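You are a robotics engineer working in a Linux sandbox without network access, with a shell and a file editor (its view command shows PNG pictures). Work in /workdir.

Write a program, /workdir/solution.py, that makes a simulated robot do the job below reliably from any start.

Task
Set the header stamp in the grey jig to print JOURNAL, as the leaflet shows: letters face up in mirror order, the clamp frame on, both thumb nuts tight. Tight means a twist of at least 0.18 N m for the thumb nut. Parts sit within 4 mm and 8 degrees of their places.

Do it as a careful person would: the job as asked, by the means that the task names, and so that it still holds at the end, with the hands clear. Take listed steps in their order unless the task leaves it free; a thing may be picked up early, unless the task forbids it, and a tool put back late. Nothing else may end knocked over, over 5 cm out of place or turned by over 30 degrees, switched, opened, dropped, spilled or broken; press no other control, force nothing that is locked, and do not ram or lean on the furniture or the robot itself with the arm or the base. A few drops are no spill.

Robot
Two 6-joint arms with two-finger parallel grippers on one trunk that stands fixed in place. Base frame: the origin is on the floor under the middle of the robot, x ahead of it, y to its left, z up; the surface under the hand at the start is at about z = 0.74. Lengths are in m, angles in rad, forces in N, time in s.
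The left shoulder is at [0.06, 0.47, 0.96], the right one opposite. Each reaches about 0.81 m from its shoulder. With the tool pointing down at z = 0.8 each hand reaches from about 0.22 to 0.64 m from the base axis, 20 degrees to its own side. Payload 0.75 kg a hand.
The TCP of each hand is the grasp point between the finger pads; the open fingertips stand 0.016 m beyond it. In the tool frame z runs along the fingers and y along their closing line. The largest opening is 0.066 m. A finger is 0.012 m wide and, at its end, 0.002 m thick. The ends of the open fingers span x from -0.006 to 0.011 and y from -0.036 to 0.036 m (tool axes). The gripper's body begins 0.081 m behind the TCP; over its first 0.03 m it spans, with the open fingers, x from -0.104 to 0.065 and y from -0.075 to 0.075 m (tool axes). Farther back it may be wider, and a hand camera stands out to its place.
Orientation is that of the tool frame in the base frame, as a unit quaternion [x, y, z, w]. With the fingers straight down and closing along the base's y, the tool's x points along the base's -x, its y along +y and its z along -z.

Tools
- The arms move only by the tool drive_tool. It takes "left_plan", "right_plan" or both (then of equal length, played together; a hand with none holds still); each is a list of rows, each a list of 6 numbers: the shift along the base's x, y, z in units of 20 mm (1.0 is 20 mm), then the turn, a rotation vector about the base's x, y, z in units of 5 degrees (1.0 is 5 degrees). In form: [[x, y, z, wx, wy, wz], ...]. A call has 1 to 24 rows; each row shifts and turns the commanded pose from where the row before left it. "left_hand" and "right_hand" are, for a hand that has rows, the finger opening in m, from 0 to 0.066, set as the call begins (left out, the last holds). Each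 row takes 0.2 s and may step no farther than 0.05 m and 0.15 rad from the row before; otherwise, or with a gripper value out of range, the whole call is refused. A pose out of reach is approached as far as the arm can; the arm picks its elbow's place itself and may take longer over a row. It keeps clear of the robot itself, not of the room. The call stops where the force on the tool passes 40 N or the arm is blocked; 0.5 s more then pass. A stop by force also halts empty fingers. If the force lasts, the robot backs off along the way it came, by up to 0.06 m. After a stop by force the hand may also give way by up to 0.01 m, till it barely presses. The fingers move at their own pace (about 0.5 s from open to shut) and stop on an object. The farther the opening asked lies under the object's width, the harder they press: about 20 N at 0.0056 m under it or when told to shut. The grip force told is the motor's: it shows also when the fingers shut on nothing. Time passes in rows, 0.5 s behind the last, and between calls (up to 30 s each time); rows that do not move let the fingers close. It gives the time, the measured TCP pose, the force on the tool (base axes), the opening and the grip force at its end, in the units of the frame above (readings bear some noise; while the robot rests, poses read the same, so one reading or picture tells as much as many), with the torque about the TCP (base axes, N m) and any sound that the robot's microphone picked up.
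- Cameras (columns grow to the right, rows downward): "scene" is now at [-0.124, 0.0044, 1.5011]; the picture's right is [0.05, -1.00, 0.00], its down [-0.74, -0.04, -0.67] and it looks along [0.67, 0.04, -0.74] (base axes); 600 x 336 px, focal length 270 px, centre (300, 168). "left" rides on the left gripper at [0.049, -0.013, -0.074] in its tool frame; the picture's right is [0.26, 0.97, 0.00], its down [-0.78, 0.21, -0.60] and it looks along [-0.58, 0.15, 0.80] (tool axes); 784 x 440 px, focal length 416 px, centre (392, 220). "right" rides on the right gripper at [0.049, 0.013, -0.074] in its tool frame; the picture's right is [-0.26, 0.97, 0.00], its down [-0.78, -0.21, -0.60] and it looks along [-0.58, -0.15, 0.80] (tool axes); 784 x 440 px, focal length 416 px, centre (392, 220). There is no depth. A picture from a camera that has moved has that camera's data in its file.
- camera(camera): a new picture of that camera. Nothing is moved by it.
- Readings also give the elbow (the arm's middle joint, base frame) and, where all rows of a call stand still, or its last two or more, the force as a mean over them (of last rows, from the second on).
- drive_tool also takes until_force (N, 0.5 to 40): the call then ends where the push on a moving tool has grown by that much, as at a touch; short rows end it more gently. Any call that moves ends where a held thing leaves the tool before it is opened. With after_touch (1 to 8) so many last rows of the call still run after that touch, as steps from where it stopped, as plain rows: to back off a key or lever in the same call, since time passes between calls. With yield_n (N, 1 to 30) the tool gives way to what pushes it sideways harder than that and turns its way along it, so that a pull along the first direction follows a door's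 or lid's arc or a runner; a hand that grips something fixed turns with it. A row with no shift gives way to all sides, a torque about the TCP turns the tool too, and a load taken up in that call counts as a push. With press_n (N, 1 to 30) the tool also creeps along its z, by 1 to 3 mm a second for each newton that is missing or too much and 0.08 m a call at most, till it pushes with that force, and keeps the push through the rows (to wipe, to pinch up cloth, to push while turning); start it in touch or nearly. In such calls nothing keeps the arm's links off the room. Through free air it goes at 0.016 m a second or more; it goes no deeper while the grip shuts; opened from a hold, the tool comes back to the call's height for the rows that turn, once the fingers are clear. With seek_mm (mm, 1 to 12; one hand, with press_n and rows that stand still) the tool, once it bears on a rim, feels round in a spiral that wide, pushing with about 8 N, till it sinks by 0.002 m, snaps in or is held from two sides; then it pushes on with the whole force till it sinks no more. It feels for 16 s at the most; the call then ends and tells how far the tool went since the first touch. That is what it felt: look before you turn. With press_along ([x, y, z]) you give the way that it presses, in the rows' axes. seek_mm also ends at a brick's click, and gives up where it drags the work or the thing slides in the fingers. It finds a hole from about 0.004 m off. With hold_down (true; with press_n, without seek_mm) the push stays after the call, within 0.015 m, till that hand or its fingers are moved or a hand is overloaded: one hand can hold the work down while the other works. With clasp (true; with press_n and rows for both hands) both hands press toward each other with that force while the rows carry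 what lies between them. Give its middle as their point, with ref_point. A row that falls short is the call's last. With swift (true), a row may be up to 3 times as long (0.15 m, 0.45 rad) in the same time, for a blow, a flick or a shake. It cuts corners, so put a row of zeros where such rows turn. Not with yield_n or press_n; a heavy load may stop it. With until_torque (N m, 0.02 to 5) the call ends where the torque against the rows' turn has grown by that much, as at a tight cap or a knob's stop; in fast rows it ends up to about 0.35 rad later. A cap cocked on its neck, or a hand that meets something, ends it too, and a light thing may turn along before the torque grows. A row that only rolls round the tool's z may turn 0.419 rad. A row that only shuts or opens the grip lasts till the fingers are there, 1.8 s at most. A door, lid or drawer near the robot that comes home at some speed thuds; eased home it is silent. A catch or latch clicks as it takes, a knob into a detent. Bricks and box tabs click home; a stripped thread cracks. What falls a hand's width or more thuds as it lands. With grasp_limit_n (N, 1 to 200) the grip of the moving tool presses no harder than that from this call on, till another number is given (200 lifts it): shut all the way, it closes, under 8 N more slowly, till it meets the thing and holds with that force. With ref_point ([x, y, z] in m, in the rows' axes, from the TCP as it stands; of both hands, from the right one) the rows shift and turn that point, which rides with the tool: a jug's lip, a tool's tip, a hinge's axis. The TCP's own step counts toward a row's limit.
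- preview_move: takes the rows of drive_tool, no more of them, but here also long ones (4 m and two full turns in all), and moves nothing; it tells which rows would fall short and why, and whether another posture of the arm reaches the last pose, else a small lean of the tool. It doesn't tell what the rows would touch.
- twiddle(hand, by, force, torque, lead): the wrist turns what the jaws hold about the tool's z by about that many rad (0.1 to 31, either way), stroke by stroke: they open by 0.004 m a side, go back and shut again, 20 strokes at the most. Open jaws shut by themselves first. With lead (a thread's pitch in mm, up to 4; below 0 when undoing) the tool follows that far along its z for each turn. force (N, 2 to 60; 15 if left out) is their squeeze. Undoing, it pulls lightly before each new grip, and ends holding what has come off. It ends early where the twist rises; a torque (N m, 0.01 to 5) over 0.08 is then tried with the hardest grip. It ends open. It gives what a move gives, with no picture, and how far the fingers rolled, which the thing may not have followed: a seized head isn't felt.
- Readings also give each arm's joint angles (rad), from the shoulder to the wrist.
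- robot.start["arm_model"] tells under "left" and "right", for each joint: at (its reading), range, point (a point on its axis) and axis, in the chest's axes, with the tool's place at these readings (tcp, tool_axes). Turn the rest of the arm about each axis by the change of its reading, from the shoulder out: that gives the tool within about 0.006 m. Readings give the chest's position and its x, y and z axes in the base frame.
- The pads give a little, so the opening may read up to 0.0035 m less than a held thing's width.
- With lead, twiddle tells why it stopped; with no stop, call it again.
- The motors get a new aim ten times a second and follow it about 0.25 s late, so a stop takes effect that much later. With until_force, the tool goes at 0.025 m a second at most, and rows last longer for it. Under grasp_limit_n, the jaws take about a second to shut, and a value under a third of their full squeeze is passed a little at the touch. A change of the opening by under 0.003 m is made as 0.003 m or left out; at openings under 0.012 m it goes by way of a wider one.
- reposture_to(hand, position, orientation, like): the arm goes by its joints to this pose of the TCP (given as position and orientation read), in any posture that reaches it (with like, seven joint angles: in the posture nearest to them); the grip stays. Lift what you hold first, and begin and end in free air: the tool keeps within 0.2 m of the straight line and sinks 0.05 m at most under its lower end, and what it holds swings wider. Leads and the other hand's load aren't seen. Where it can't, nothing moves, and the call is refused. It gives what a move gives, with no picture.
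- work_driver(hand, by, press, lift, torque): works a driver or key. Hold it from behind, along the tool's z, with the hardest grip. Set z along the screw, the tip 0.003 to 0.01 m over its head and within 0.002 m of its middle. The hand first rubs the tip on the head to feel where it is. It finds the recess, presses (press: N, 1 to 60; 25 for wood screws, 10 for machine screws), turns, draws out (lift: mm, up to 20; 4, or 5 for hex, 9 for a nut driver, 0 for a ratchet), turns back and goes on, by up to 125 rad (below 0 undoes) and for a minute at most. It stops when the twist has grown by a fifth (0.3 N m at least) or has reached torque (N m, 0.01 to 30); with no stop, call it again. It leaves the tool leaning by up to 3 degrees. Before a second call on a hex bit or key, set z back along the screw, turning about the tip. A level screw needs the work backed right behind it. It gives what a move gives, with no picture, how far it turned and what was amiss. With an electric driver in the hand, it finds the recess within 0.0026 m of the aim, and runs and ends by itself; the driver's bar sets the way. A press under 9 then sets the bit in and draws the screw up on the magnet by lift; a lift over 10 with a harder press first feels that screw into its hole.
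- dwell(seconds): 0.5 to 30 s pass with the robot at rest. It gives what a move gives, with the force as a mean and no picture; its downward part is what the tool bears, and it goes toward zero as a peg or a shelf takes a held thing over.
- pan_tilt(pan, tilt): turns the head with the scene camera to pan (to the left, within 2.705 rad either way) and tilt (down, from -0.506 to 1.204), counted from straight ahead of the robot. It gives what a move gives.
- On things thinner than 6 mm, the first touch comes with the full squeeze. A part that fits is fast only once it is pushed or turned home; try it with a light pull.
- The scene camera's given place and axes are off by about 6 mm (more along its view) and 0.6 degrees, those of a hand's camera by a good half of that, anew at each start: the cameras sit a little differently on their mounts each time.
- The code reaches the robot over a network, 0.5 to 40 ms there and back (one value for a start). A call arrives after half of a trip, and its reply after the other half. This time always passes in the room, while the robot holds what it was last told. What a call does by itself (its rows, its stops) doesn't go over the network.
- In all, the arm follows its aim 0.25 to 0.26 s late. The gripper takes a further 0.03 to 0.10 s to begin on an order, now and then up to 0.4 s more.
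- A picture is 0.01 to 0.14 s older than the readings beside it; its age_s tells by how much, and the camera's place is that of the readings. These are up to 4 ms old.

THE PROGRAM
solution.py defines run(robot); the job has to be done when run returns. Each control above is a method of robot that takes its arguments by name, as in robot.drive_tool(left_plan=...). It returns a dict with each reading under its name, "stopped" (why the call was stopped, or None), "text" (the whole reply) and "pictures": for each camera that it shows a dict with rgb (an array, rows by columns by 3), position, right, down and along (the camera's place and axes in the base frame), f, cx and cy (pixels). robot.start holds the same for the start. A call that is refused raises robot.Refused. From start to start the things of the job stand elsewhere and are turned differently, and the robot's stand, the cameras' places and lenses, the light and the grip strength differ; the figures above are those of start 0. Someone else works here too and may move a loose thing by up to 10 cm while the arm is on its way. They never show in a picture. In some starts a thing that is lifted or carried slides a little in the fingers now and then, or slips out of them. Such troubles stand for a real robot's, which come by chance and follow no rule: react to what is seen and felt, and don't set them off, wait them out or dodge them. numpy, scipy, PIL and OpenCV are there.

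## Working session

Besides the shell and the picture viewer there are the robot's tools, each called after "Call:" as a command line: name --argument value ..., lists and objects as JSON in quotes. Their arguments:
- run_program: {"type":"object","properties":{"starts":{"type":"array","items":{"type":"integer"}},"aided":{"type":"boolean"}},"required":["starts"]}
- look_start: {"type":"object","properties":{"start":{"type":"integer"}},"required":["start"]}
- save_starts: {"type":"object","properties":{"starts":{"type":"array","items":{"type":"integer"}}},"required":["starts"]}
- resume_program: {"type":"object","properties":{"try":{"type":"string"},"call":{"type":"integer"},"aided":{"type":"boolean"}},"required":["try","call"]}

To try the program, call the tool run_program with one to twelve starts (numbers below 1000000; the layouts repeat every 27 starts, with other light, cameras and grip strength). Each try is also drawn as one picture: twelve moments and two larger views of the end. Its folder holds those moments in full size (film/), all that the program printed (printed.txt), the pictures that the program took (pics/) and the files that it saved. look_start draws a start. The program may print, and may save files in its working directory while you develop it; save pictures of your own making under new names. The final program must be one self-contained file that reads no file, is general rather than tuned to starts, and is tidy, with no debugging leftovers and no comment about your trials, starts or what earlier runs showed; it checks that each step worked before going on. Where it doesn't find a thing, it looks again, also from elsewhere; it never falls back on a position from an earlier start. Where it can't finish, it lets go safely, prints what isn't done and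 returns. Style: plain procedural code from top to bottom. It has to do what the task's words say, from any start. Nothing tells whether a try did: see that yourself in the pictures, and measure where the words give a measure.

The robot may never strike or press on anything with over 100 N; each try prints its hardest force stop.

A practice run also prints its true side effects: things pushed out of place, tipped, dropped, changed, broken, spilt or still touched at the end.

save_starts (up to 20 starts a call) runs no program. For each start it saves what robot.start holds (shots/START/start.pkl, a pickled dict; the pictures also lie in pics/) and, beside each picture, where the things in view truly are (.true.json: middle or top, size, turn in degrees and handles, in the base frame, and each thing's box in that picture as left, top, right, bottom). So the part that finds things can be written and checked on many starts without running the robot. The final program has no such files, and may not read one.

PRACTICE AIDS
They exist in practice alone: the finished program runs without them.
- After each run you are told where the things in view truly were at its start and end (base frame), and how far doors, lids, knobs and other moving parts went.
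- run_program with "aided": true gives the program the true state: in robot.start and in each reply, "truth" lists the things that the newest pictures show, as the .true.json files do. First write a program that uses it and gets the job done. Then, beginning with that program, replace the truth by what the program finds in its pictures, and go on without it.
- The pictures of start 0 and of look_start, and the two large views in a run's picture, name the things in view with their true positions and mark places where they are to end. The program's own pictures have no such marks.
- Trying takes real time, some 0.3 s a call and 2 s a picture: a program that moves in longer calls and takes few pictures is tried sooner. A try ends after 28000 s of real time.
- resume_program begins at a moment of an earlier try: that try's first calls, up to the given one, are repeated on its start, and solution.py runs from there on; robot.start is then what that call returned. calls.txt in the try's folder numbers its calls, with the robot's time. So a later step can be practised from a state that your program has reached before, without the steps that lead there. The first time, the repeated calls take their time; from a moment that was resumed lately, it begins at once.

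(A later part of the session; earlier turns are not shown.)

```bash
cd /workdir && cat src/a_geom.py src/b_kin.py src/b_shapes.py
```

```text
from itertools import cycle
from types import SimpleNamespace as Bag

import cv2
import numpy as np
from scipy.spatial import cKDTree
from scipy.spatial.transform import Rotation

TABLE = 740.0
X, Y, Z = np.eye(3)


# ---------------------------------------------------------------- poses (4 x 4, in mm)

def pose(p=(0, 0, 0), R=None):
    T = np.eye(4)
    T[:3, 3] = p
    if R is not None:
        T[:3, :3] = R
    return T


def turn(axis, degrees):
    return Rotation.from_rotvec(np.radians(degrees) * np.asarray(axis, float)).as_matrix()


def inv(T):
    return pose(-T[:3, :3].T @ T[:3, 3], T[:3, :3].T)


def carry(T, points):
    return np.asarray(points, float) @ T[:3, :3].T + T[:3, 3]


def moved(T, step):
    """T shifted by step[:3] and turned about its own origin by step[3:], both in outer axes."""
    step = np.r_[step, np.zeros(6 - len(step))]
    return pose(T[:3, 3] + step[:3], Rotation.from_rotvec(step[3:]).as_matrix() @ T[:3, :3])


def between(A, B):
    """The step that takes pose A to pose B."""
    return np.r_[B[:3, 3] - A[:3, 3], Rotation.from_matrix(B[:3, :3] @ A[:3, :3].T).as_rotvec()]


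def norm(v):
    return np.linalg.norm(v, axis=-1)


def yaw_of(T):
    return np.degrees(np.arctan2(T[1, 0] - T[0, 1], T[0, 0] + T[1, 1]))


def lean_of(T):
    return np.degrees(np.arccos(np.clip(T[2, 2], -1, 1)))


def spread(shift, lean, yaw=None):
    """Covariance of a pose step from its deviations in mm and degrees."""
    return np.diag(np.r_[np.ones(3) * shift, np.radians([lean, lean, lean if yaw is None else yaw])] ** 2)


# ---------------------------------------------------------------- the arm's geometry

SHOULDER_SIDE = {"left": 1, "right": -1}
UPPER_ARM, FOREARM, HAND = np.array([60.0, 0, 300]), 300.0, 199.7
BENT = np.arctan2(UPPER_ARM[0], UPPER_ARM[2])


def about(axis, angle):
    c, s = np.cos(angle), np.sin(angle)
    return np.array([[c, 0, s], [0, 1, 0], [-s, 0, c]] if axis == "y" else [[c, -s, 0], [s, c, 0], [0, 0, 1]])


def links(shoulder, q):
    """The tool's pose, and a point on each joint's axis and that axis."""
    waist = about("z", q[0])
    fore = waist @ about("y", q[1] + q[2])
    rolled = fore @ about("z", q[3])
    hand = rolled @ about("y", q[4])
    elbow = shoulder + waist @ about("y", q[1]) @ UPPER_ARM
    wrist = elbow + FOREARM * fore[:, 2]
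    tool = pose(wrist + HAND * hand[:, 2], hand @ about("z", q[5]))
    return (tool, np.array([shoulder, shoulder, elbow, wrist, wrist, wrist]),
            np.array([Z, waist[:, 1], waist[:, 1], fore[:, 2], rolled[:, 1], hand[:, 2]]))


def forward(shoulder, q):
    return links(shoulder, q)[0]


def joints(shoulder, T):
    """The joint angles for one or many tool poses, elbow up; the arm is nearly stretched where a pose is too far."""
    w = T[..., :3, 3] - HAND * T[..., :3, 2] - shoulder
    upper = norm(UPPER_ARM)
    elbow = np.arccos(np.clip((norm(w) ** 2 - upper ** 2 - FOREARM ** 2) / (2 * upper * FOREARM), -1, 0.985))
    pitch = np.arctan2(norm(w[..., :2]), w[..., 2]) - np.arctan2(FOREARM * np.sin(elbow), upper + FOREARM * np.cos(elbow))
    waist = np.arctan2(w[..., 1], w[..., 0])
    (cw, cf), (sw, sf) = np.cos([waist, pitch + elbow]), np.sin([waist, pitch + elbow])
    fore = np.moveaxis(np.array([[cw * cf, sw * cf, -sf], [-sw, cw, 0 * cw], [cw * sf, sw * sf, cf]]), (0, 1), (-2, -1))
    M = fore @ T[..., :3, :3]
    return np.stack([waist, pitch - BENT, elbow + BENT, np.arctan2(M[..., 1, 2], M[..., 0, 2]),
                     np.arccos(np.clip(M[..., 2, 2], -1, 1)), np.arctan2(M[..., 2, 1], -M[..., 2, 0])], -1)


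# ---------------------------------------------------------------- where the hands truly are
# An arm's errors: six joint offsets, the shift of its base, and the step of its camera on the hand.

ERROR_DOUBT = np.r_[0.02, 0.008, 0.008, 0.045, 0.045, 0.045, 6, 4, 3, 2.5, 2.5, 2.5, 0.005, 0.005, 0.005]
STAMP_DOUBT = np.r_[25, 25, 0.1]


def true_tool(arm, q):
    return forward(arm.shoulder + arm.errors[6:9], q + arm.errors[:6])


def read_joints(arm, T):
    """The joint readings at which the tool truly stands at pose T."""
    return joints(arm.shoulder + arm.errors[6:9], T) - arm.errors[:6]


def true_camera(arm, q):
    return true_tool(arm, q) @ moved(arm.mount, arm.errors[9:])


def stamp_steps(world, arm, q):
    """How each unknown moves the stamp's pose against the pose at which this arm's camera sees it."""
    tool, points, axes = links(arm.shoulder + arm.errors[6:9], q + arm.errors[:6])
    hand, eye, middle = tool[:3, :3].T, true_camera(arm, q)[:3, 3], world.stamp.pose[:3, 3]
    steps, first = np.zeros((33, 6)), 0 if arm.name == "left" else 15
    steps[first:first + 15] = -np.block([[np.cross(axes, middle - points), axes], [np.eye(3), 0 * hand],
                                         [hand, 0 * hand], [np.cross(hand, middle - eye), hand]])
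    steps[30:] = np.eye(6)[[0, 1, 5]]
    return steps.T


def calibrate(world):
    """Fits both arms' errors and the stamp's place to all sightings of the stamp."""
    prior = np.diag(np.r_[ERROR_DOUBT, ERROR_DOUBT, STAMP_DOUBT] ** -2.0)
    left, right = world.arms
    for _ in range(5):
        values = np.r_[left.errors, right.errors, between(world.stamp.first, world.stamp.pose)[[0, 1, 5]]]
        known, pull = prior.copy(), -prior @ values
        for sight in world.sights:
            J = stamp_steps(world, sight.arm, sight.q)
            miss = between(world.stamp.pose, true_camera(sight.arm, sight.q) @ sight.pose)
            weight = sight.known / (1 + sight.misfit / 20)
            known += J.T @ weight @ J
            pull += J.T @ weight @ miss
        world.doubt = np.linalg.inv(known)
        step = world.doubt @ pull
        left.errors, right.errors = left.errors + step[:15], right.errors + step[15:30]
        world.stamp.pose = moved(world.stamp.pose, [step[30], step[31], 0, 0, 0, step[32]])
        for sight in world.sights:
            miss = between(world.stamp.pose, true_camera(sight.arm, sight.q) @ sight.pose)
            sight.misfit = miss @ sight.known @ miss


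# ---------------------------------------------------------------- the parts' shapes (origin: middle of the underside)

INK = 5
WOOD, RED = (195, 150, 100), (175, 42, 42)
BRASS, GREY = ((165, 125, 40), (115, 70, 18)), ((75, 80, 90), (55, 58, 62))
WALNUT, STEEL = ((105, 72, 58), (70, 45, 32)), ((185, 185, 190), (165, 165, 168))
BLACK, BEECH = ((52, 55, 63), (38, 39, 42)), ((170, 135, 95), (125, 95, 62))
WHITE, SHADE = ((205, 200, 195), (170, 160, 150)), ((45, 25, 12), (45, 25, 12))
SIDES = (-1, 1)
FLOOR, RIM, POCKET_END, STUD_Y, STUD_TOP, FRAME_TOP = 30.0, 38.0, 56.9, 92.1, 58.0, 46.0
THREAD_TOP, NUT_WIDTH = 52.0, 25.5
WORD = "JOURNAL"
WIDTH = {"J": 12.0, "O": 17.9, "U": 16.4, "R": 15.9, "N": 16.8, "A": 17.5, "L": 13.8}
ROUND = np.c_[np.cos(np.arange(20) * np.pi / 10), np.sin(np.arange(20) * np.pi / 10)]
GLYPHS = {  # anticlockwise outlines, clockwise holes; x is the letter's up
    "J": [[(7.9, 0), (7.9, 4.4), (-3.6, 4.4), (-5.3, 4), (-6.7, 2.8), (-7.6, 0.6), (-7.9, -1.5), (-7.8, -3.6), (-5.5, -4.3),
           (-5.5, -2), (-5.1, -0.7), (-3.9, 0)]],
    "O": [ROUND * (8.05, 7.55), ROUND * (4.8, -4.4)],
    "U": [[(8, 6.8), (-2, 6.8), (-4.3, 6.3), (-6.3, 4.9), (-7.6, 2.7), (-8.1, 0), (-7.6, -2.7), (-6.3, -4.9), (-4.3, -6.3),
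           (-2, -6.8), (8, -6.8), (8, -3.5), (-2.2, -3.5), (-3.7, -2.9), (-4.6, -1.5), (-4.85, 0), (-4.6, 1.5), (-3.7, 2.9),
           (-2.2, 3.5), (8, 3.5)]],
    "R": [[(8, -6.55), (8, -2), (7.7, 0), (6.7, 1.8), (5, 2.9), (3, 3.2), (1.1, 2.8), (-0.7, 1.5), (-8, 6.55), (-8, 2.75),
           (-3, -0.6), (-1.7, -2.3), (-1.7, -2.95), (-8, -2.95), (-8, -6.55)],
          [(4.9, -2.95), (1.6, -2.95), (2.1, -0.5), (3.4, -0.1), (4.6, -1.1)]],
    "N": [[(8, 7), (-8, 7), (-8, 4.35), (2.1, -3.9), (-8, -3.9), (-8, -7), (8, -7), (8, -4.35), (-2.1, 3.9), (8, 3.9)]],
    "A": [[(8, 1), (-8, 7.3), (-8, 4.15), (-3.7, 2.45), (-3.7, -2.45), (-8, -4.15), (-8, -7.3), (8, -1)],
          [(2.5, 0), (-0.5, -1.15), (-0.5, 1.15)]],
    "L": [[(8, -5.55), (8, -1.9), (-4.9, -1.9), (-4.9, 5.5), (-8, 5.5), (-8, -5.55)]],
}


def box(x, y, z, paint):
    ends = np.array([x if np.ndim(x) else (-x, x), y if np.ndim(y) else (-y, y), z], float)
    return ends.min(1), ends.max(1), 0, paint


def post(y, radius, z, paint):
    return np.array([-radius, y - radius, z[0]], float), np.array([radius, y + radius, z[1]], float), radius, paint


def line(a, b, n):
    a, b = np.array(a, float), np.array(b, float)
    return a + (np.arange(n) + 0.5)[:, None] / n * (b - a), np.tile((b - a) / norm(b - a), (n, 1))


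def rect(x, y, z, nx, ny):
    return [line((-x, s * y, z), (x, s * y, z), nx) for s in SIDES] + [line((s * x, -y, z), (s * x, y, z), ny) for s in SIDES]


def uprights(x, y, z, n):
    return [line((a * x, b * y, z[0]), (a * x, b * y, z[1]), n) for a in SIDES for b in SIDES]


def ring(y, radius, z, n):
    a = np.arange(n) * 2 * np.pi / n
    return np.c_[radius * np.cos(a), y + radius * np.sin(a), z + 0 * a], np.c_[-np.sin(a), np.cos(a), 0 * a]


def assembled(solids, edges, prints=()):
    """An edge is its points and tangents, and maybe the one side from which it shows."""
    return Bag(solids=solids, prints=prints, points=np.vstack([e[0] for e in edges]), tangents=np.vstack([e[1] for e in edges]),
               facing=np.vstack([e[2] if len(e) > 2 else 0 * e[1] for e in edges]))


def grown(shape):
    """A shape's solids with a margin round them."""
    return Bag(solids=[(low - 3, high + 3, radius and radius + 3, paint) for low, high, radius, paint in shape.solids], prints=())


def inked(outlines):
    ink = np.zeros((20 * INK, 20 * INK), np.uint8)
    cv2.fillPoly(ink, [np.round(16 * INK * (np.array(o) + 10)).astype(np.int32) for o in outlines], 1, shift=4)
    return ink


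def stamp_shape():
    solids = [box(31.55, 115.6, (0, 18), GREY), box(22.3, 106.3, (18, FLOOR), WALNUT), box(12, 138, (0, 3.6), GREY)]
    edges = (rect(19.5, 61.9, RIM, 16, 40) + rect(19.5, 61.9, FLOOR, 12, 30) + uprights(19.5, 61.9, (FLOOR, RIM), 3)
             + rect(14.45, POCKET_END, FLOOR, 12, 30) + rect(14.45, POCKET_END, 36.55, 8, 20) + rect(15.6, 58.05, RIM, 8, 20)
             + rect(31.55, 115.6, 18, 14, 40) + rect(12, 138, 3.6, 7, 0))
    for s in SIDES:
        for x, y, top in ((14.45, POCKET_END, 36.55), (15.6, 58.05, RIM)):
            solids += [box((s * x, s * 19.5), 61.9, (FLOOR, top), BRASS), box(19.5, (s * y, s * 61.9), (FLOOR, top), BRASS)]
        solids += [post(s * STUD_Y, 11, (FLOOR, RIM), BRASS), post(s * STUD_Y, 3, (RIM, STUD_TOP - 1), STEEL),
                   post(s * 128.4, 4.5, (3.6, 6.5), STEEL)]
        edges += [ring(s * STUD_Y, 11, RIM, 28), ring(s * STUD_Y, 11, FLOOR, 28), ring(s * STUD_Y, 2, STUD_TOP, 10),
                  ring(s * 128.4, 4.5, 6.5, 12)] + [line((a * 12, s * 117, 3.6), (a * 12, s * 137, 3.6), 6) for a in SIDES]
    return assembled(solids, edges)


def frame_shape():
    solids, edges = [], uprights(19.9, 106, (0.2, 7.7), 3)
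    for z in (0.2, 7.7):
        edges += rect(19.9, 106, z, 14, 50) + rect(10.95, 57.85, z, 8, 30)
    for s in SIDES:
        solids += [box((s * 10.95, s * 19.9), 106, (0.2, 7.7), BLACK), box(19.9, (s * 57.85, s * 106), (0.2, 7.7), BLACK)]
        edges += [ring(s * STUD_Y, 3.7, 7.7, 14)]
    return assembled(solids, edges)


def letter_shape(letter, glyph=True):
    half = WIDTH[letter] / 2
    solids = [box(14, half, (0, 7.5), BEECH), box(10, half, (7.5, 30.5), BEECH), box(9.75, half - 0.2, (30.5, 31), WHITE)]
    edges = (rect(14, half, 0, 10, 6) + rect(14, half, 7.5, 0, 6) + uprights(14, half, (0, 7.5), 3)
             + uprights(9.95, half, (7.5, 30.5), 8) + rect(9.75, half - 0.2, 31, 12, 10)
             + [line((a * 10, b * half, 7.5), (a * 14, b * half, 7.5), 2) for a in SIDES for b in SIDES])
    if not glyph:
        return assembled(solids + [box(7, half - 2.5, (31, 33), (RED, RED))], edges + rect(10, half, 7.5, 0, 4))
    for outline in map(np.array, GLYPHS[letter]):
        for a, b in zip(outline, np.roll(outline, -1, 0)):
            for z, side in ((31, 1), (33, -1)):
                points, tangents = line((*a, z), (*b, z), max(1, int(norm(b - a) / 1.3)))
                edges.append((points, tangents, side * np.cross(tangents, Z)))
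    ink = inked(GLYPHS[letter])
    return assembled(solids, edges, [(33, ink, RED), (32, ink, (110, 25, 25))])


def nut_shape():
    return assembled([post(0, 12.6, (4, 13), BRASS), post(0, 7.6, (0, 4), BRASS)],
                     [ring(0, 12.6, 13, 72), ring(0, 12.6, 4, 48), ring(0, 3.2, 13, 36), ring(0, 7.6, 0, 48), ring(0, 3.2, 0, 24)],
                     [(z, inked([3.2 * ROUND]), SHADE[0]) for z in (-0.05, 13.05)])


STAMP, FRAME, NUT = stamp_shape(), frame_shape(), nut_shape()
LETTERS = {letter: letter_shape(letter) for letter in WORD}
BLANKS = {letter: letter_shape(letter, False) for letter in WORD}
FINGER_PARTS = [np.array([[x, y, z] for x, y, z in ((5, 0, 16.5), (-5, 0, 16.5), (5, 2, 16.5), (-5, 2, 16.5), (21, 0, -45),
                                                    (-18, 0, -45), (21, 21, -45), (-18, 21, -45))], float),
                np.array([[x, y, z] for y in (0, 26) for x, z in ((20, -43), (25.5, -48), (28, -55), (27, -62), (-10, -62),
                                                                   (-10, -45))], float)]
```

```bash
cd /workdir && cat src/c_vision.py src/e_plan.py
```

```text
# ---------------------------------------------------------------- fitting shapes to pictures

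def project(view, points):
    c = carry(inv(view.cam), points)
    return view.f * c[..., :2] / np.maximum(c[..., 2:], 1.0) + view.centre


def rays(view, pixels):
    pixels = np.asarray(pixels, float)
    return np.concatenate([(pixels - view.centre) / view.f, np.ones(pixels.shape[:-1] + (1,))], -1) @ view.cam[:3, :3].T


def on_level(view, pixels, z):
    d = rays(view, pixels)
    return view.cam[:3, 3] + d * ((z - view.cam[2, 3]) / np.minimum(d[..., 2], -1e-3))[..., None]


def sample(image, pixels):
    pixels = pixels.astype(np.float32)
    flat = pixels.reshape(len(pixels), -1, 2)
    out = cv2.remap(image, flat, None, cv2.INTER_LINEAR, borderMode=cv2.BORDER_REPLICATE)
    return out.reshape(pixels.shape[:-1] + image.shape[2:])


def in_view(view, pixels):
    u, v = np.round(pixels).astype(int).reshape(-1, 2).T
    h, w = view.free.shape
    ok = (u >= 2) & (u < w - 2) & (v >= 2) & (v < h - 2)
    ok[ok] = view.free[v[ok], u[ok]]
    return ok.reshape(pixels.shape[:-1])


def cast(shape, T, eye, directions):
    """Where rays from the eye first meet a shape (inf where they miss), and its colour there."""
    o = carry(inv(T), eye)
    d = directions @ T[:3, :3]
    d = np.where(np.abs(d) < 1e-9, 1e-9, d)
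    depth, colour = np.full(len(d), np.inf), np.zeros((len(d), 3))
    for low, high, radius, (top, side) in shape.solids:
        a, b = (low - o) / d, (high - o) / d
        near, far = np.minimum(a, b), np.maximum(a, b)
        if radius:
            e = o[:2] - (low + high)[:2] / 2
            aa, bb = (d[:, :2] ** 2).sum(1), d[:, :2] @ e
            square = bb ** 2 - aa * (e @ e - radius ** 2)
            root = np.sqrt(np.abs(square)) * np.sign(square)
            near[:, :2], far[:, :2] = ((-bb - root) / aa)[:, None], ((-bb + root) / aa)[:, None]
        enter = near.max(1)
        hit = (enter < far.min(1)) & (enter > 0) & (enter < depth)
        depth[hit] = enter[hit]
        colour[hit] = np.where((near[hit, 2] >= enter[hit])[:, None], top, side)
    for z, ink, paint in shape.prints:
        reach = (z - o[2]) / d[:, 2]
        cell = np.round((o[:2] + d[:, :2] * np.clip(reach, -1e4, 1e4)[:, None]) * INK + len(ink) / 2).astype(int)
        hit = (reach > 0) & (reach < depth) & ((cell >= 0) & (cell < len(ink))).all(1)
        hit[hit] = ink[cell[hit, 1], cell[hit, 0]] > 0
        depth[hit], colour[hit] = reach[hit], paint
    return depth, colour


def seen_edges(view, shape, T, others=()):
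    """The points on a shape's edges that the view can show, with their tangents, in the shape's axes."""
    eye = view.cam[:3, 3]
    shown = ((carry(inv(T), eye) - shape.points) * shape.facing).sum(1) >= 0
    points, tangents = [shape.points[shown]], [shape.tangents[shown]]
    for low, high, radius, _ in shape.solids:
        if radius:
            middle = (low + high) / 2
            e = (carry(inv(T), eye) - middle)[:2]
            for side in (-1, 1):
                a = np.arctan2(e[1], e[0]) + side * np.arccos(min(1.0, radius / (norm(e) + 1e-9)))
                z = np.arange(low[2] + 1, high[2] - 0.9, 1.5)
                points.append(np.outer(z, Z) + [middle[0] + radius * np.cos(a), middle[1] + radius * np.sin(a), 0])
                tangents.append(np.tile(Z, (len(z), 1)))
    points, tangents = np.vstack(points), np.vstack(tangents)
    world = carry(T, points)
    ok = in_view(view, project(view, world)) & (carry(inv(view.cam), world)[:, 2] > 25)
    points, tangents, d = points[ok], tangents[ok], world[ok] - eye
    ok = np.ones(len(d), bool)
    for other, place in [(shape, T), *others]:
        ok &= cast(other, place, eye, d)[0] > 1 - 0.6 / norm(d)
    return points[ok], tangents[ok]


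def edge_steps(view, T, points, tangents):
    """Pixels and normals of edge points, and how a step of the pose moves each along its normal."""
    world = carry(T, points)
    pixels = project(view, world)
    along = project(view, world + 0.2 * tangents @ T[:3, :3].T) - pixels
    along /= norm(along)[:, None] + 1e-9
    normals = np.c_[-along[:, 1], along[:, 0]]
    c = carry(inv(view.cam), world)
    slope = np.c_[normals, -(normals * c[:, :2]).sum(1) / c[:, 2]] * view.f / c[:, 2:] @ view.cam[:3, :3].T
    return pixels, normals, np.c_[slope, np.cross(world - T[:3, 3], slope)]


def nearest_edges(view, pixels, normals, reach):
    """For each point the offset to the likeliest picture edge along its normal, and that edge's weight."""
    offsets = np.arange(-np.ceil(reach) - 1, np.ceil(reach) + 1.1, 0.5)
    line = pixels[:, None] + offsets[None, :, None] * normals[:, None]
    across = np.c_[-normals[:, 1], normals[:, 0]][:, None]
    profile = sum(sample(view.tone, line + k * across) for k in (-1.5, 0, 1.5)) / 3
    rise = norm(profile[:, 2:] - profile[:, :-2])
    offsets, inner = offsets[2:-2], rise[:, 1:-1]
    peak = (inner >= rise[:, :-2]) & (inner > rise[:, 2:]) & in_view(view, line[:, 2:-2])
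    worth = peak * inner / (inner + 8 * view.grain) * np.exp(-0.5 * (offsets / (0.7 * reach)) ** 2)
    k, n = worth.argmax(1), np.arange(len(pixels))
    a, b, c = rise[n, k], rise[n, k + 1], rise[n, k + 2]
    found = offsets[k] + 0.25 * np.clip((a - c) / np.minimum(a - 2 * b + c, -1e-6), -1, 1)
    return found, np.where(worth[n, k] > 0, b ** 2 / (b ** 2 + (2.5 * view.grain) ** 2), 0)


def fit_edges(view, shape, T, guess, doubt, others=(), reaches=(5, 4, 3, 2.5, 2, 1.5, 1.5)):
    """Refines pose T so that the shape's edges lie on the picture's. guess and doubt are its prior."""
    prior = np.linalg.inv(doubt)
    fit = Bag(pose=T, score=0.0, count=0, known=np.zeros((6, 6)))
    for n, reach in enumerate(reaches):
        if n % 3 == 0:
            points, tangents = seen_edges(view, shape, fit.pose, others)
            if len(points) < 12:
                return Bag(pose=T, score=0.0, count=0, known=np.zeros((6, 6)))
        pixels, normals, J = edge_steps(view, fit.pose, points, tangents)
        offset, strength = nearest_edges(view, pixels, normals, reach)
        step = np.zeros(6)
        for _ in range(4):
            rest = offset - J @ step
            w = strength / (1 + (rest / (0.4 * reach)) ** 2) ** 2 / (1 + reach ** 2 / 2)
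            fit.known = J.T * w @ J
            step = np.linalg.solve(fit.known + prior, J.T @ (w * offset) - prior @ between(guess, fit.pose))
        fit.pose = moved(fit.pose, step)
        fit.score, fit.count = float(np.mean(strength * np.exp(-0.5 * (rest / 0.8) ** 2))), len(points)
    return fit


def painted(view, shape, T, others, ground):
    """Points spread over a shape's picture and a border round it, with the colours expected there."""
    outline = project(view, carry(T, shape.points))
    low, high = outline.min(0), outline.max(0)
    border = 0.12 * (high - low).min() + 3
    low, high = np.maximum(low - border, 0), np.minimum(high + border, view.free.shape[::-1])
    if (high - low).min() < 6:
        return np.zeros((0, 3)), np.zeros((0, 3))
    pixels = low + np.random.default_rng(0).random((2500, 2)) * (high - low)
    pixels = pixels[in_view(view, pixels)]
    eye, d = view.cam[:3, 3], rays(view, pixels)
    depth, colour = cast(shape, T, eye, d)
    on = np.isfinite(depth)
    if on.sum() < 20:
        return np.zeros((0, 3)), np.zeros((0, 3))
    apart, nearest = cKDTree(pixels[on]).query(pixels)
    depth, colour[~on] = depth[on][nearest], ground if ground is not None else 0
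    keep = on | ((apart < border) & (ground is not None))
    behind = np.full(len(d), np.inf)
    for other, place in others:
        reach, paint = cast(other, place, eye, d)
        keep &= ~on | (reach > depth)
        colour[~on & (reach < behind)] = paint[~on & (reach < behind)]
        behind = np.minimum(behind, reach)
    return carry(inv(T), eye + d * depth[:, None])[keep][:450], colour[keep][:450]


def channels(rgb):
    """Lightness, redness and yellowness on a logarithmic scale."""
    mix = np.array([[0.15, 1, 0.3], [0.25, -1, 0.7], [0.05, 0, -1]], np.float32)
    return np.log(np.asarray(rgb, np.float32) + 14) @ mix


def likeness(view, image, points, colours, poses):
    """How well the picture shows these colours at these points, for each pose (1 at best)."""
    pixels = project(view, np.einsum("hij,nj->hni", poses[:, :3, :3], points) + poses[:, None, :3, 3])
    w = in_view(view, pixels)[..., None].astype(np.float32)
    seen, wanted, n = sample(image, pixels), channels(colours)[None], w.sum(1, keepdims=True) + 1e-3
    seen, wanted = w * (seen - (w * seen).sum(1, keepdims=True) / n), w * (wanted - (w * wanted).sum(1, keepdims=True) / n)
    size = np.sqrt((seen ** 2).sum((1, 2)) * (wanted ** 2).sum((1, 2))) + 1e-3
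    return (seen * wanted).sum((1, 2)) / size * np.sqrt(w.mean((1, 2)))


def match_colours(view, shape, guess, doubt, others, ground):
    """Searches round the guess for the pose at which the shape's colours match the picture best."""
    rng = np.random.default_rng(1)
    prior, middle, width = np.linalg.inv(doubt), np.zeros(6), 1.5 * doubt
    for n, (count, blur) in enumerate(((900, 2), (350, 2), (250, 1), (200, 1), (200, 0), (200, 0))):
        if n % 2 == 0:
            points, colours = painted(view, shape, moved(guess, middle), others, ground)
            if len(points) < 40:
                return guess
        steps = middle + rng.standard_normal((count, 6)) @ np.linalg.cholesky(width).T
        poses = np.tile(guess, (count, 1, 1))
        poses[:, :3, 3] += steps[:, :3]
        poses[:, :3, :3] = Rotation.from_rotvec(steps[:, 3:]).as_matrix() @ guess[:3, :3]
        worth = likeness(view, view.colours[blur], points, colours, poses) - 0.002 * (steps @ prior * steps).sum(1)
        best = steps[np.argsort(-worth)[:20]]
        weights = np.linspace(1, 0.2, 20) ** 2
        middle, width = np.average(best, 0, weights), 1.2 * np.cov(best.T, aweights=weights) + 0.03 * width
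    return moved(guess, middle)


def locate(view, shape, guess, doubt, others=(), ground=WOOD, search=True):
    """The pose of a shape in a view, with how well its edges (score) and colours (alike) agree."""
    starts = [guess] + ([match_colours(view, shape, guess, doubt, others, ground)] if search else [])
    fits = [fit_edges(view, shape, T, guess, doubt, others) for T in starts]
    for fit in fits:
        points, colours = painted(view, shape, fit.pose, others, ground)
        fit.alike = float(likeness(view, view.colours[0], points, colours, fit.pose[None])[0]) if len(points) >= 40 else 0.0
    return max(fits, key=lambda fit: fit.score + fit.alike)


def finger_mask(view, tool, gap):
    """True where the fingers leave the view free."""
    hidden = np.zeros(view.rgb.shape[:2], np.uint8)
    for side in (-1, 1):
        for part in FINGER_PARTS:
            corners = project(view, carry(tool, (part + [0, gap / 2, 0]) * [1, side, 1]))
            cv2.fillConvexPoly(hidden, cv2.convexHull(np.round(np.clip(corners, -4000, 4000)).astype(np.int32)), 1)
    return cv2.dilate(hidden, np.ones((7, 7), np.uint8)) == 0


def new_view(picture, cam):
    rgb = np.asarray(picture["rgb"], np.float32)
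    view = Bag(rgb=rgb, cam=cam, f=picture["f"], centre=np.array([picture["cx"], picture["cy"]]) - 0.5)
    view.tone = cv2.GaussianBlur(np.sqrt(rgb + 8), (0, 0), 0.7)
    view.grain = max(0.035, float(np.median(norm(np.diff(view.tone[::3], axis=1)))))
    view.colours = [cv2.GaussianBlur(channels(rgb), (0, 0), blur) for blur in (1.0, 2.0, 4.0)]
    view.free = np.ones(rgb.shape[:2], bool)
    return view


# ---------------------------------------------------------------- choosing grips

CORNER, CELLS, COARSE = np.array([150.0, -640.0]), (700, 1280), 4
LIMITS = np.array([[-2.6, -1.2, BENT + 0.33, -2.9, 0.25, -2.95], [2.6, 1.205, 2.6, 2.9, 2.12, 2.95]])
EASE, DREAD = np.array([0.3, 0.08, 0.45, 0.3, 0.3, 0.4]), np.array([3, 3, 5, 3, 3, 3])
OPENING, PAD, DETOUR = 15.0, 11.0, 7.0
TRUNK = (205.0, 845.0)  # its front and its top


def finger_points(rises):
    """Points round a finger, and for each how much of the spare opening it takes."""
    rows = [(x, y, 16 - d, spare) for d in rises for x in (-6 - 0.2 * d, 0, 6 + 0.33 * d)
            for y, spare in ((-1, 0), (0, 0.5), (0, 1), (2 + 0.31 * d, 1))]
    return np.array(rows, float)


TIPS, KNUCKLES = finger_points((0, 4, 8, 12, 16, 22)), finger_points((34, 48, 62, 76))
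PALM = np.array([[x, y, -81] for x in np.linspace(-104, 65, 11) for y in np.linspace(-75, 75, 9)
                 if abs(y) < 76 + min(0, x + 70, 40 - x) * 0.8] + [[65, y, -61] for y in (-30, -10, 10, 30)], float)


def grip_at(point, closing, tilt, roll=0):
    """The tool's pose with its pads on a point: closing line turned from y, rolled off the level, tool tilted about it."""
    R = turn(Z, closing) @ turn(X, roll) @ turn(Y, tilt) @ DOWN
    return pose(np.array(point, float) - PAD * R[:, 2], R)


def over_tips(tilt):
    return 5 * np.cos(np.radians(tilt)) + 6 * abs(np.sin(np.radians(tilt)))


def new_part(name, shape, grips, symmetry, fuss):
    """grips: (tool pose, width held, effort); fuss: the lean of the tool, in degrees, that begins to matter at the stamp."""
    tools, widths, efforts = map(np.array, zip(*grips))
    turns = np.array([pose(R=turn(Z, 360 * k / symmetry)) for k in range(symmetry)])
    return Bag(name=name, shape=shape, tools=tools, widths=widths, efforts=efforts, turns=turns, fuss=fuss,
               pose=None, last=None, goal=None, done=False, fallen=False, unread=False)


def new_parts():
    parts, tilts = {}, range(-180, 180, 5)
    for letter in WORD:
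        grips = [(grip_at((0, y, 25), closing, tilt), 20, (y / 4) ** 2)
                 for closing in (-90, 90) for tilt in range(-115, 116, 5) for y in (-7, -4, -2, 0, 1, 2, 3, 4, 5, 7)]
        grips += [(grip_at((x, 0, z), closing, tilt), WIDTH[letter], 2 + (x / 5) ** 2)
                  for closing in (0, 180) for tilt in tilts for x in (-5, 0, 5) for z in (12, 24)]
        parts[letter] = new_part(letter, LETTERS[letter], grips, 1, 16)
    grips = [(grip_at((0, y, 1.5 + over_tips(tilt)), 90, tilt), 40, (y / 18) ** 2)
             for tilt in range(-42, 43, 3) for y in range(-80, 81, 10)]
    grips += [(grip_at((np.sign(tilt), side * 81.9, 1.5 + over_tips(tilt)), 0, tilt), 48.2, 4) for tilt in range(-36, 37, 3) for side in SIDES]
    parts["frame"] = new_part("frame", FRAME, grips, 2, 20)
    grips = [(grip_at((0, 0, 3.2 + over_tips(tilt)), 0, tilt), NUT_WIDTH, 0) for tilt in [*range(-52, 53, 2), -1, 1]]
    grips += [(grip_at((0, 0, 8.5 if tilt < 125 else 11.5 - over_tips(180 - tilt)), 0, side * tilt), NUT_WIDTH, 0)
              for tilt in range(56, 181, 2) for side in SIDES]
    for name in ("first nut", "second nut"):
        parts[name] = new_part(name, NUT, grips, 36, 16)
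    return parts


def cells(points):
    return np.clip((points[..., :2] - CORNER).astype(int), 0, np.array(CELLS) - 1)


def standing(world, but=None):
    """The shapes and poses of all that is known to stand on the table."""
    return [(STAMP, world.stamp.pose)] + [(p.shape, p.pose) for p in world.parts.values() if p.pose is not None and p is not but]


def height_maps(world, part):
    """Heights over the table of all but one part, the robot's trunk included, grown sideways by 1, 4, 7 and 16 mm."""
    covered = cv2.resize((~world.bare).astype(np.uint8), CELLS[::-1], interpolation=cv2.INTER_NEAREST)
    heights = (11.0 * covered - 7 * cv2.erode(covered, np.ones((29, 29), np.uint8))).astype(np.float32)
    for shape, T in standing(world, part) + world.rests:
        for low, high, radius, _ in shape.solids:
            outline = (low + high)[:2] / 2 + radius * ROUND if radius else [(x, y) for x in (low[0], high[0]) for y in (low[1], high[1])]
            corners = carry(T, [(*xy, z) for xy in outline for z in (low[2], high[2] + 2 * (shape is not NUT and bool(shape.prints)))])
            inside = np.zeros(CELLS, np.uint8)
            cv2.fillConvexPoly(inside, cv2.convexHull(cells(corners)[:, ::-1].astype(np.int32)), 1)
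            heights[inside > 0] = np.maximum(heights[inside > 0], corners[:, 2].max() - TABLE)
    heights[:int(TRUNK[0] - CORNER[0])] = TRUNK[1] - TABLE
    back = max(world.stamp.pose[0, 3] + 200, 0 if part.pose is None else part.pose[0, 3] + 45)
    heights = np.maximum(heights, 4 * (CORNER[0] + np.arange(CELLS[0], dtype=np.float32)[:, None] - np.float32(back)))
    return [cv2.dilate(heights, cv2.getStructuringElement(cv2.MORPH_ELLIPSE, (2 * r + 1,) * 2)) for r in (1, 4, 7, 16)]


def strain(arm, tools):
    """How near tool poses bring the arm to its limits; inf beyond them."""
    q = read_joints(arm, tools)
    room = np.minimum(q - LIMITS[0], LIMITS[1] - q)
    return np.where(room.min(-1) > 0, np.maximum(0, 1 - room / EASE) ** 2 @ DREAD, np.inf)


def clearance(heights, tools, points):
    placed = points @ tools[:, :3, :3].transpose(0, 2, 1) + tools[:, None, :3, 3]
    i = cells(placed)
    return (placed[..., 2] - TABLE - heights[i[..., 0], i[..., 1]]).min(1)


def both_fingers(points, widths):
    one = points[:, :3] + (widths[:, None] + OPENING * points[:, 3])[..., None] / 2 * Y
    return np.concatenate([one, one * [1, -1, 1]], 1)


def slant(tools):
    return np.degrees(np.arccos(np.clip(-tools[..., 2, 2], -1, 1)))


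def grip_costs(arm, part, place, tools, widths, maps):
    """For each symmetry of a part at a place and each grip: how awkward it is; inf where the hand can't be there."""
    tools = place @ part.turns[:, None] @ tools
    costs, ok = np.full(tools.shape[:2], np.inf), slant(tools) < 53
    costs[ok] = np.maximum(strain(arm, tools[ok]), strain(arm, pose(28 * Z) @ tools[ok])) + (slant(tools[ok]) / 28) ** 2
    ok = np.isfinite(costs)
    if ok.any():
        tools, widths = tools[ok], np.broadcast_to(widths, ok.shape)[ok]
        tips = both_fingers(TIPS, widths)
        body = np.concatenate([both_fingers(KNUCKLES, widths), np.broadcast_to(PALM, (len(tools), *PALM.shape))], 1)
        free = (clearance(maps[0], tools, tips) > 0.2) & (clearance(maps[2], tools, body) > 3)
        tight = 1.0 * (clearance(maps[1], tools, tips) < 0.2) + np.clip((16 - clearance(maps[3], tools, body)) / 6, 0, 3)
        costs[ok] += np.where(free, tight, np.inf)
    return costs


def free_spots(part, maps, yaws):
    """Poses on the bare table, with room all round, where a part can be put down to be taken anew."""
    room = cv2.distanceTransform((maps[0] < 1).astype(np.uint8), cv2.DIST_L2, 5)
    x, y = np.meshgrid(np.arange(290.0, 470, 15), np.arange(-260.0, 261, 15))
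    points, spots = np.c_[x.ravel(), y.ravel(), np.full(x.size, TABLE)], []
    axis = np.outer(np.linspace(-1, 1, 7), Y) * max(0, part.shape.points[:, 1].max() - 20)
    for yaw in yaws:
        i = cells(points[:, None] + axis @ turn(Z, yaw).T)
        least = room[i[..., 0], i[..., 1]].min(1)
        worth = np.where(least > 34, np.minimum(least, 65) - norm(points[:, :2] - [370, 0]) / 8, -np.inf)
        for _ in range(3):
            best = worth.argmax()
            if np.isfinite(worth[best]):
                spots.append(pose(points[best], turn(Z, yaw)))
            worth[norm(points - points[best]) < 70] = -np.inf
    return spots


def lying(part, spot, R):
    """The pose of a part that is turned by R and touches the table at a spot."""
    points = part.shape.points @ R.T
    return spot @ pose(-np.r_[(points.min(0) + points.max(0))[:2] / 2, points[:, 2].min()], R)


def stopovers(world, part, maps, endings):
    """Poses at which to let a part go on the table, each with the cost of going on from there.

    A fallen part may be let go a little aslant, to tip upright, or lying, to be turned further with the next grip."""
    upright = [np.eye(3)] + [turn(axis, 13 * side) for axis in (X, Y) for side in SIDES if part.fallen]
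    ways = [(upright, endings, 360 // len(part.turns))]
    if part.fallen:
        sides = [(X, 90), (X, 180)] if part.shape is NUT else [(X, 90), (X, -90), (Y, 100), (Y, -100), (X, 180)]
        for axis, angle in sides:
            quarters = round(abs(angle) / 90)
            left = slant(part.tools) - 90 * (quarters - 1)
            raising = np.where(left < 56, 30 * quarters + (left / 28) ** 2 + part.efforts, np.inf)
            ways.append(([turn(axis, angle)], [raising, raising], 360 if abs(angle) < 180 else 360 // len(part.turns)))
    for turns, later, yaws in ways:
        for spot in free_spots(part, maps, range(0, yaws, 30)):
            onward = min((grip_costs(arm, part, lying(part, spot, turns[0]), part.tools[ok], part.widths[ok], maps) + costs[ok]).min(initial=np.inf)
                         for arm, costs in zip(world.arms, later) for ok in [np.isfinite(costs)])
            for R in turns if np.isfinite(onward) else ():
                yield lying(part, spot, R), onward + DETOUR


def cheapest_way(world, part, maps, tools, widths, beginnings, leeway, direct):
    """The best of these grips and where to take the part with it: to its goal, or first to a free spot."""
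    def at_goal(arm, tools, widths):
        return grip_costs(arm, part, part.goal @ pose(leeway), tools, widths, maps) + (slant(tools) / part.fuss) ** 2

    def consider(best, arm, place, costs, final):
        total = beginnings[arm.name].min(0) + costs.min(0)
        k = total.argmin()
        if total[k] >= best.cost:
            return best
        return Bag(cost=total[k], arm=arm, width=widths[k], final=final, place=place @ part.turns[costs[:, k].argmin()],
                   grip=inv(part.turns[beginnings[arm.name][:, k].argmin()] @ tools[k]))

    best, arms = Bag(cost=np.inf), [arm for arm in world.arms if np.isfinite(beginnings[arm.name]).any()]
    for arm in arms if direct and not part.fallen else ():
        best = consider(best, arm, part.goal, at_goal(arm, tools, widths), True)
    if best.cost > DETOUR and arms:
        anyhow = np.where(slant(part.tools) < 30, 0 if part.fallen else 25, np.inf)
        endings = [np.minimum(at_goal(arm, part.tools, part.widths).min(0), anyhow) + part.efforts for arm in world.arms]
        for spot, onward in stopovers(world, part, maps, endings):
            for arm in arms if onward < best.cost else ():
                best = consider(best, arm, spot, grip_costs(arm, part, moved(spot, leeway[2] * Z), tools, widths, maps) + onward, False)
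    return best


def plan_pick(world, part):
    """Where no grip is quite free, the fingers may come to rest on what lies beside the part."""
    maps = height_maps(world, part)
    for give in (0, 4, 9):
        lower = [np.maximum(heights - give, 0) for heights in maps]
        picks = {arm.name: grip_costs(arm, part, part.pose, part.tools, part.widths, lower) + part.efforts for arm in world.arms}
        ok = np.isfinite(np.vstack(list(picks.values()))).any(0)
        plan = cheapest_way(world, part, maps, part.tools[ok], part.widths[ok], {name: c[:, ok] for name, c in picks.items()}, Z, True)
        if np.isfinite(plan.cost):
            break
    return plan


def plan_place(world, arm, direct):
    holds = {other.name: np.full((1, 1), 0 if other is arm else np.inf) for other in world.arms}
    leeway = (0, 2.5 * (arm.load.name in WORD), 3.5)
    return cheapest_way(world, arm.load, height_maps(world, arm.load), inv(arm.grip)[None], np.array([arm.width]), holds, leeway, direct)
```

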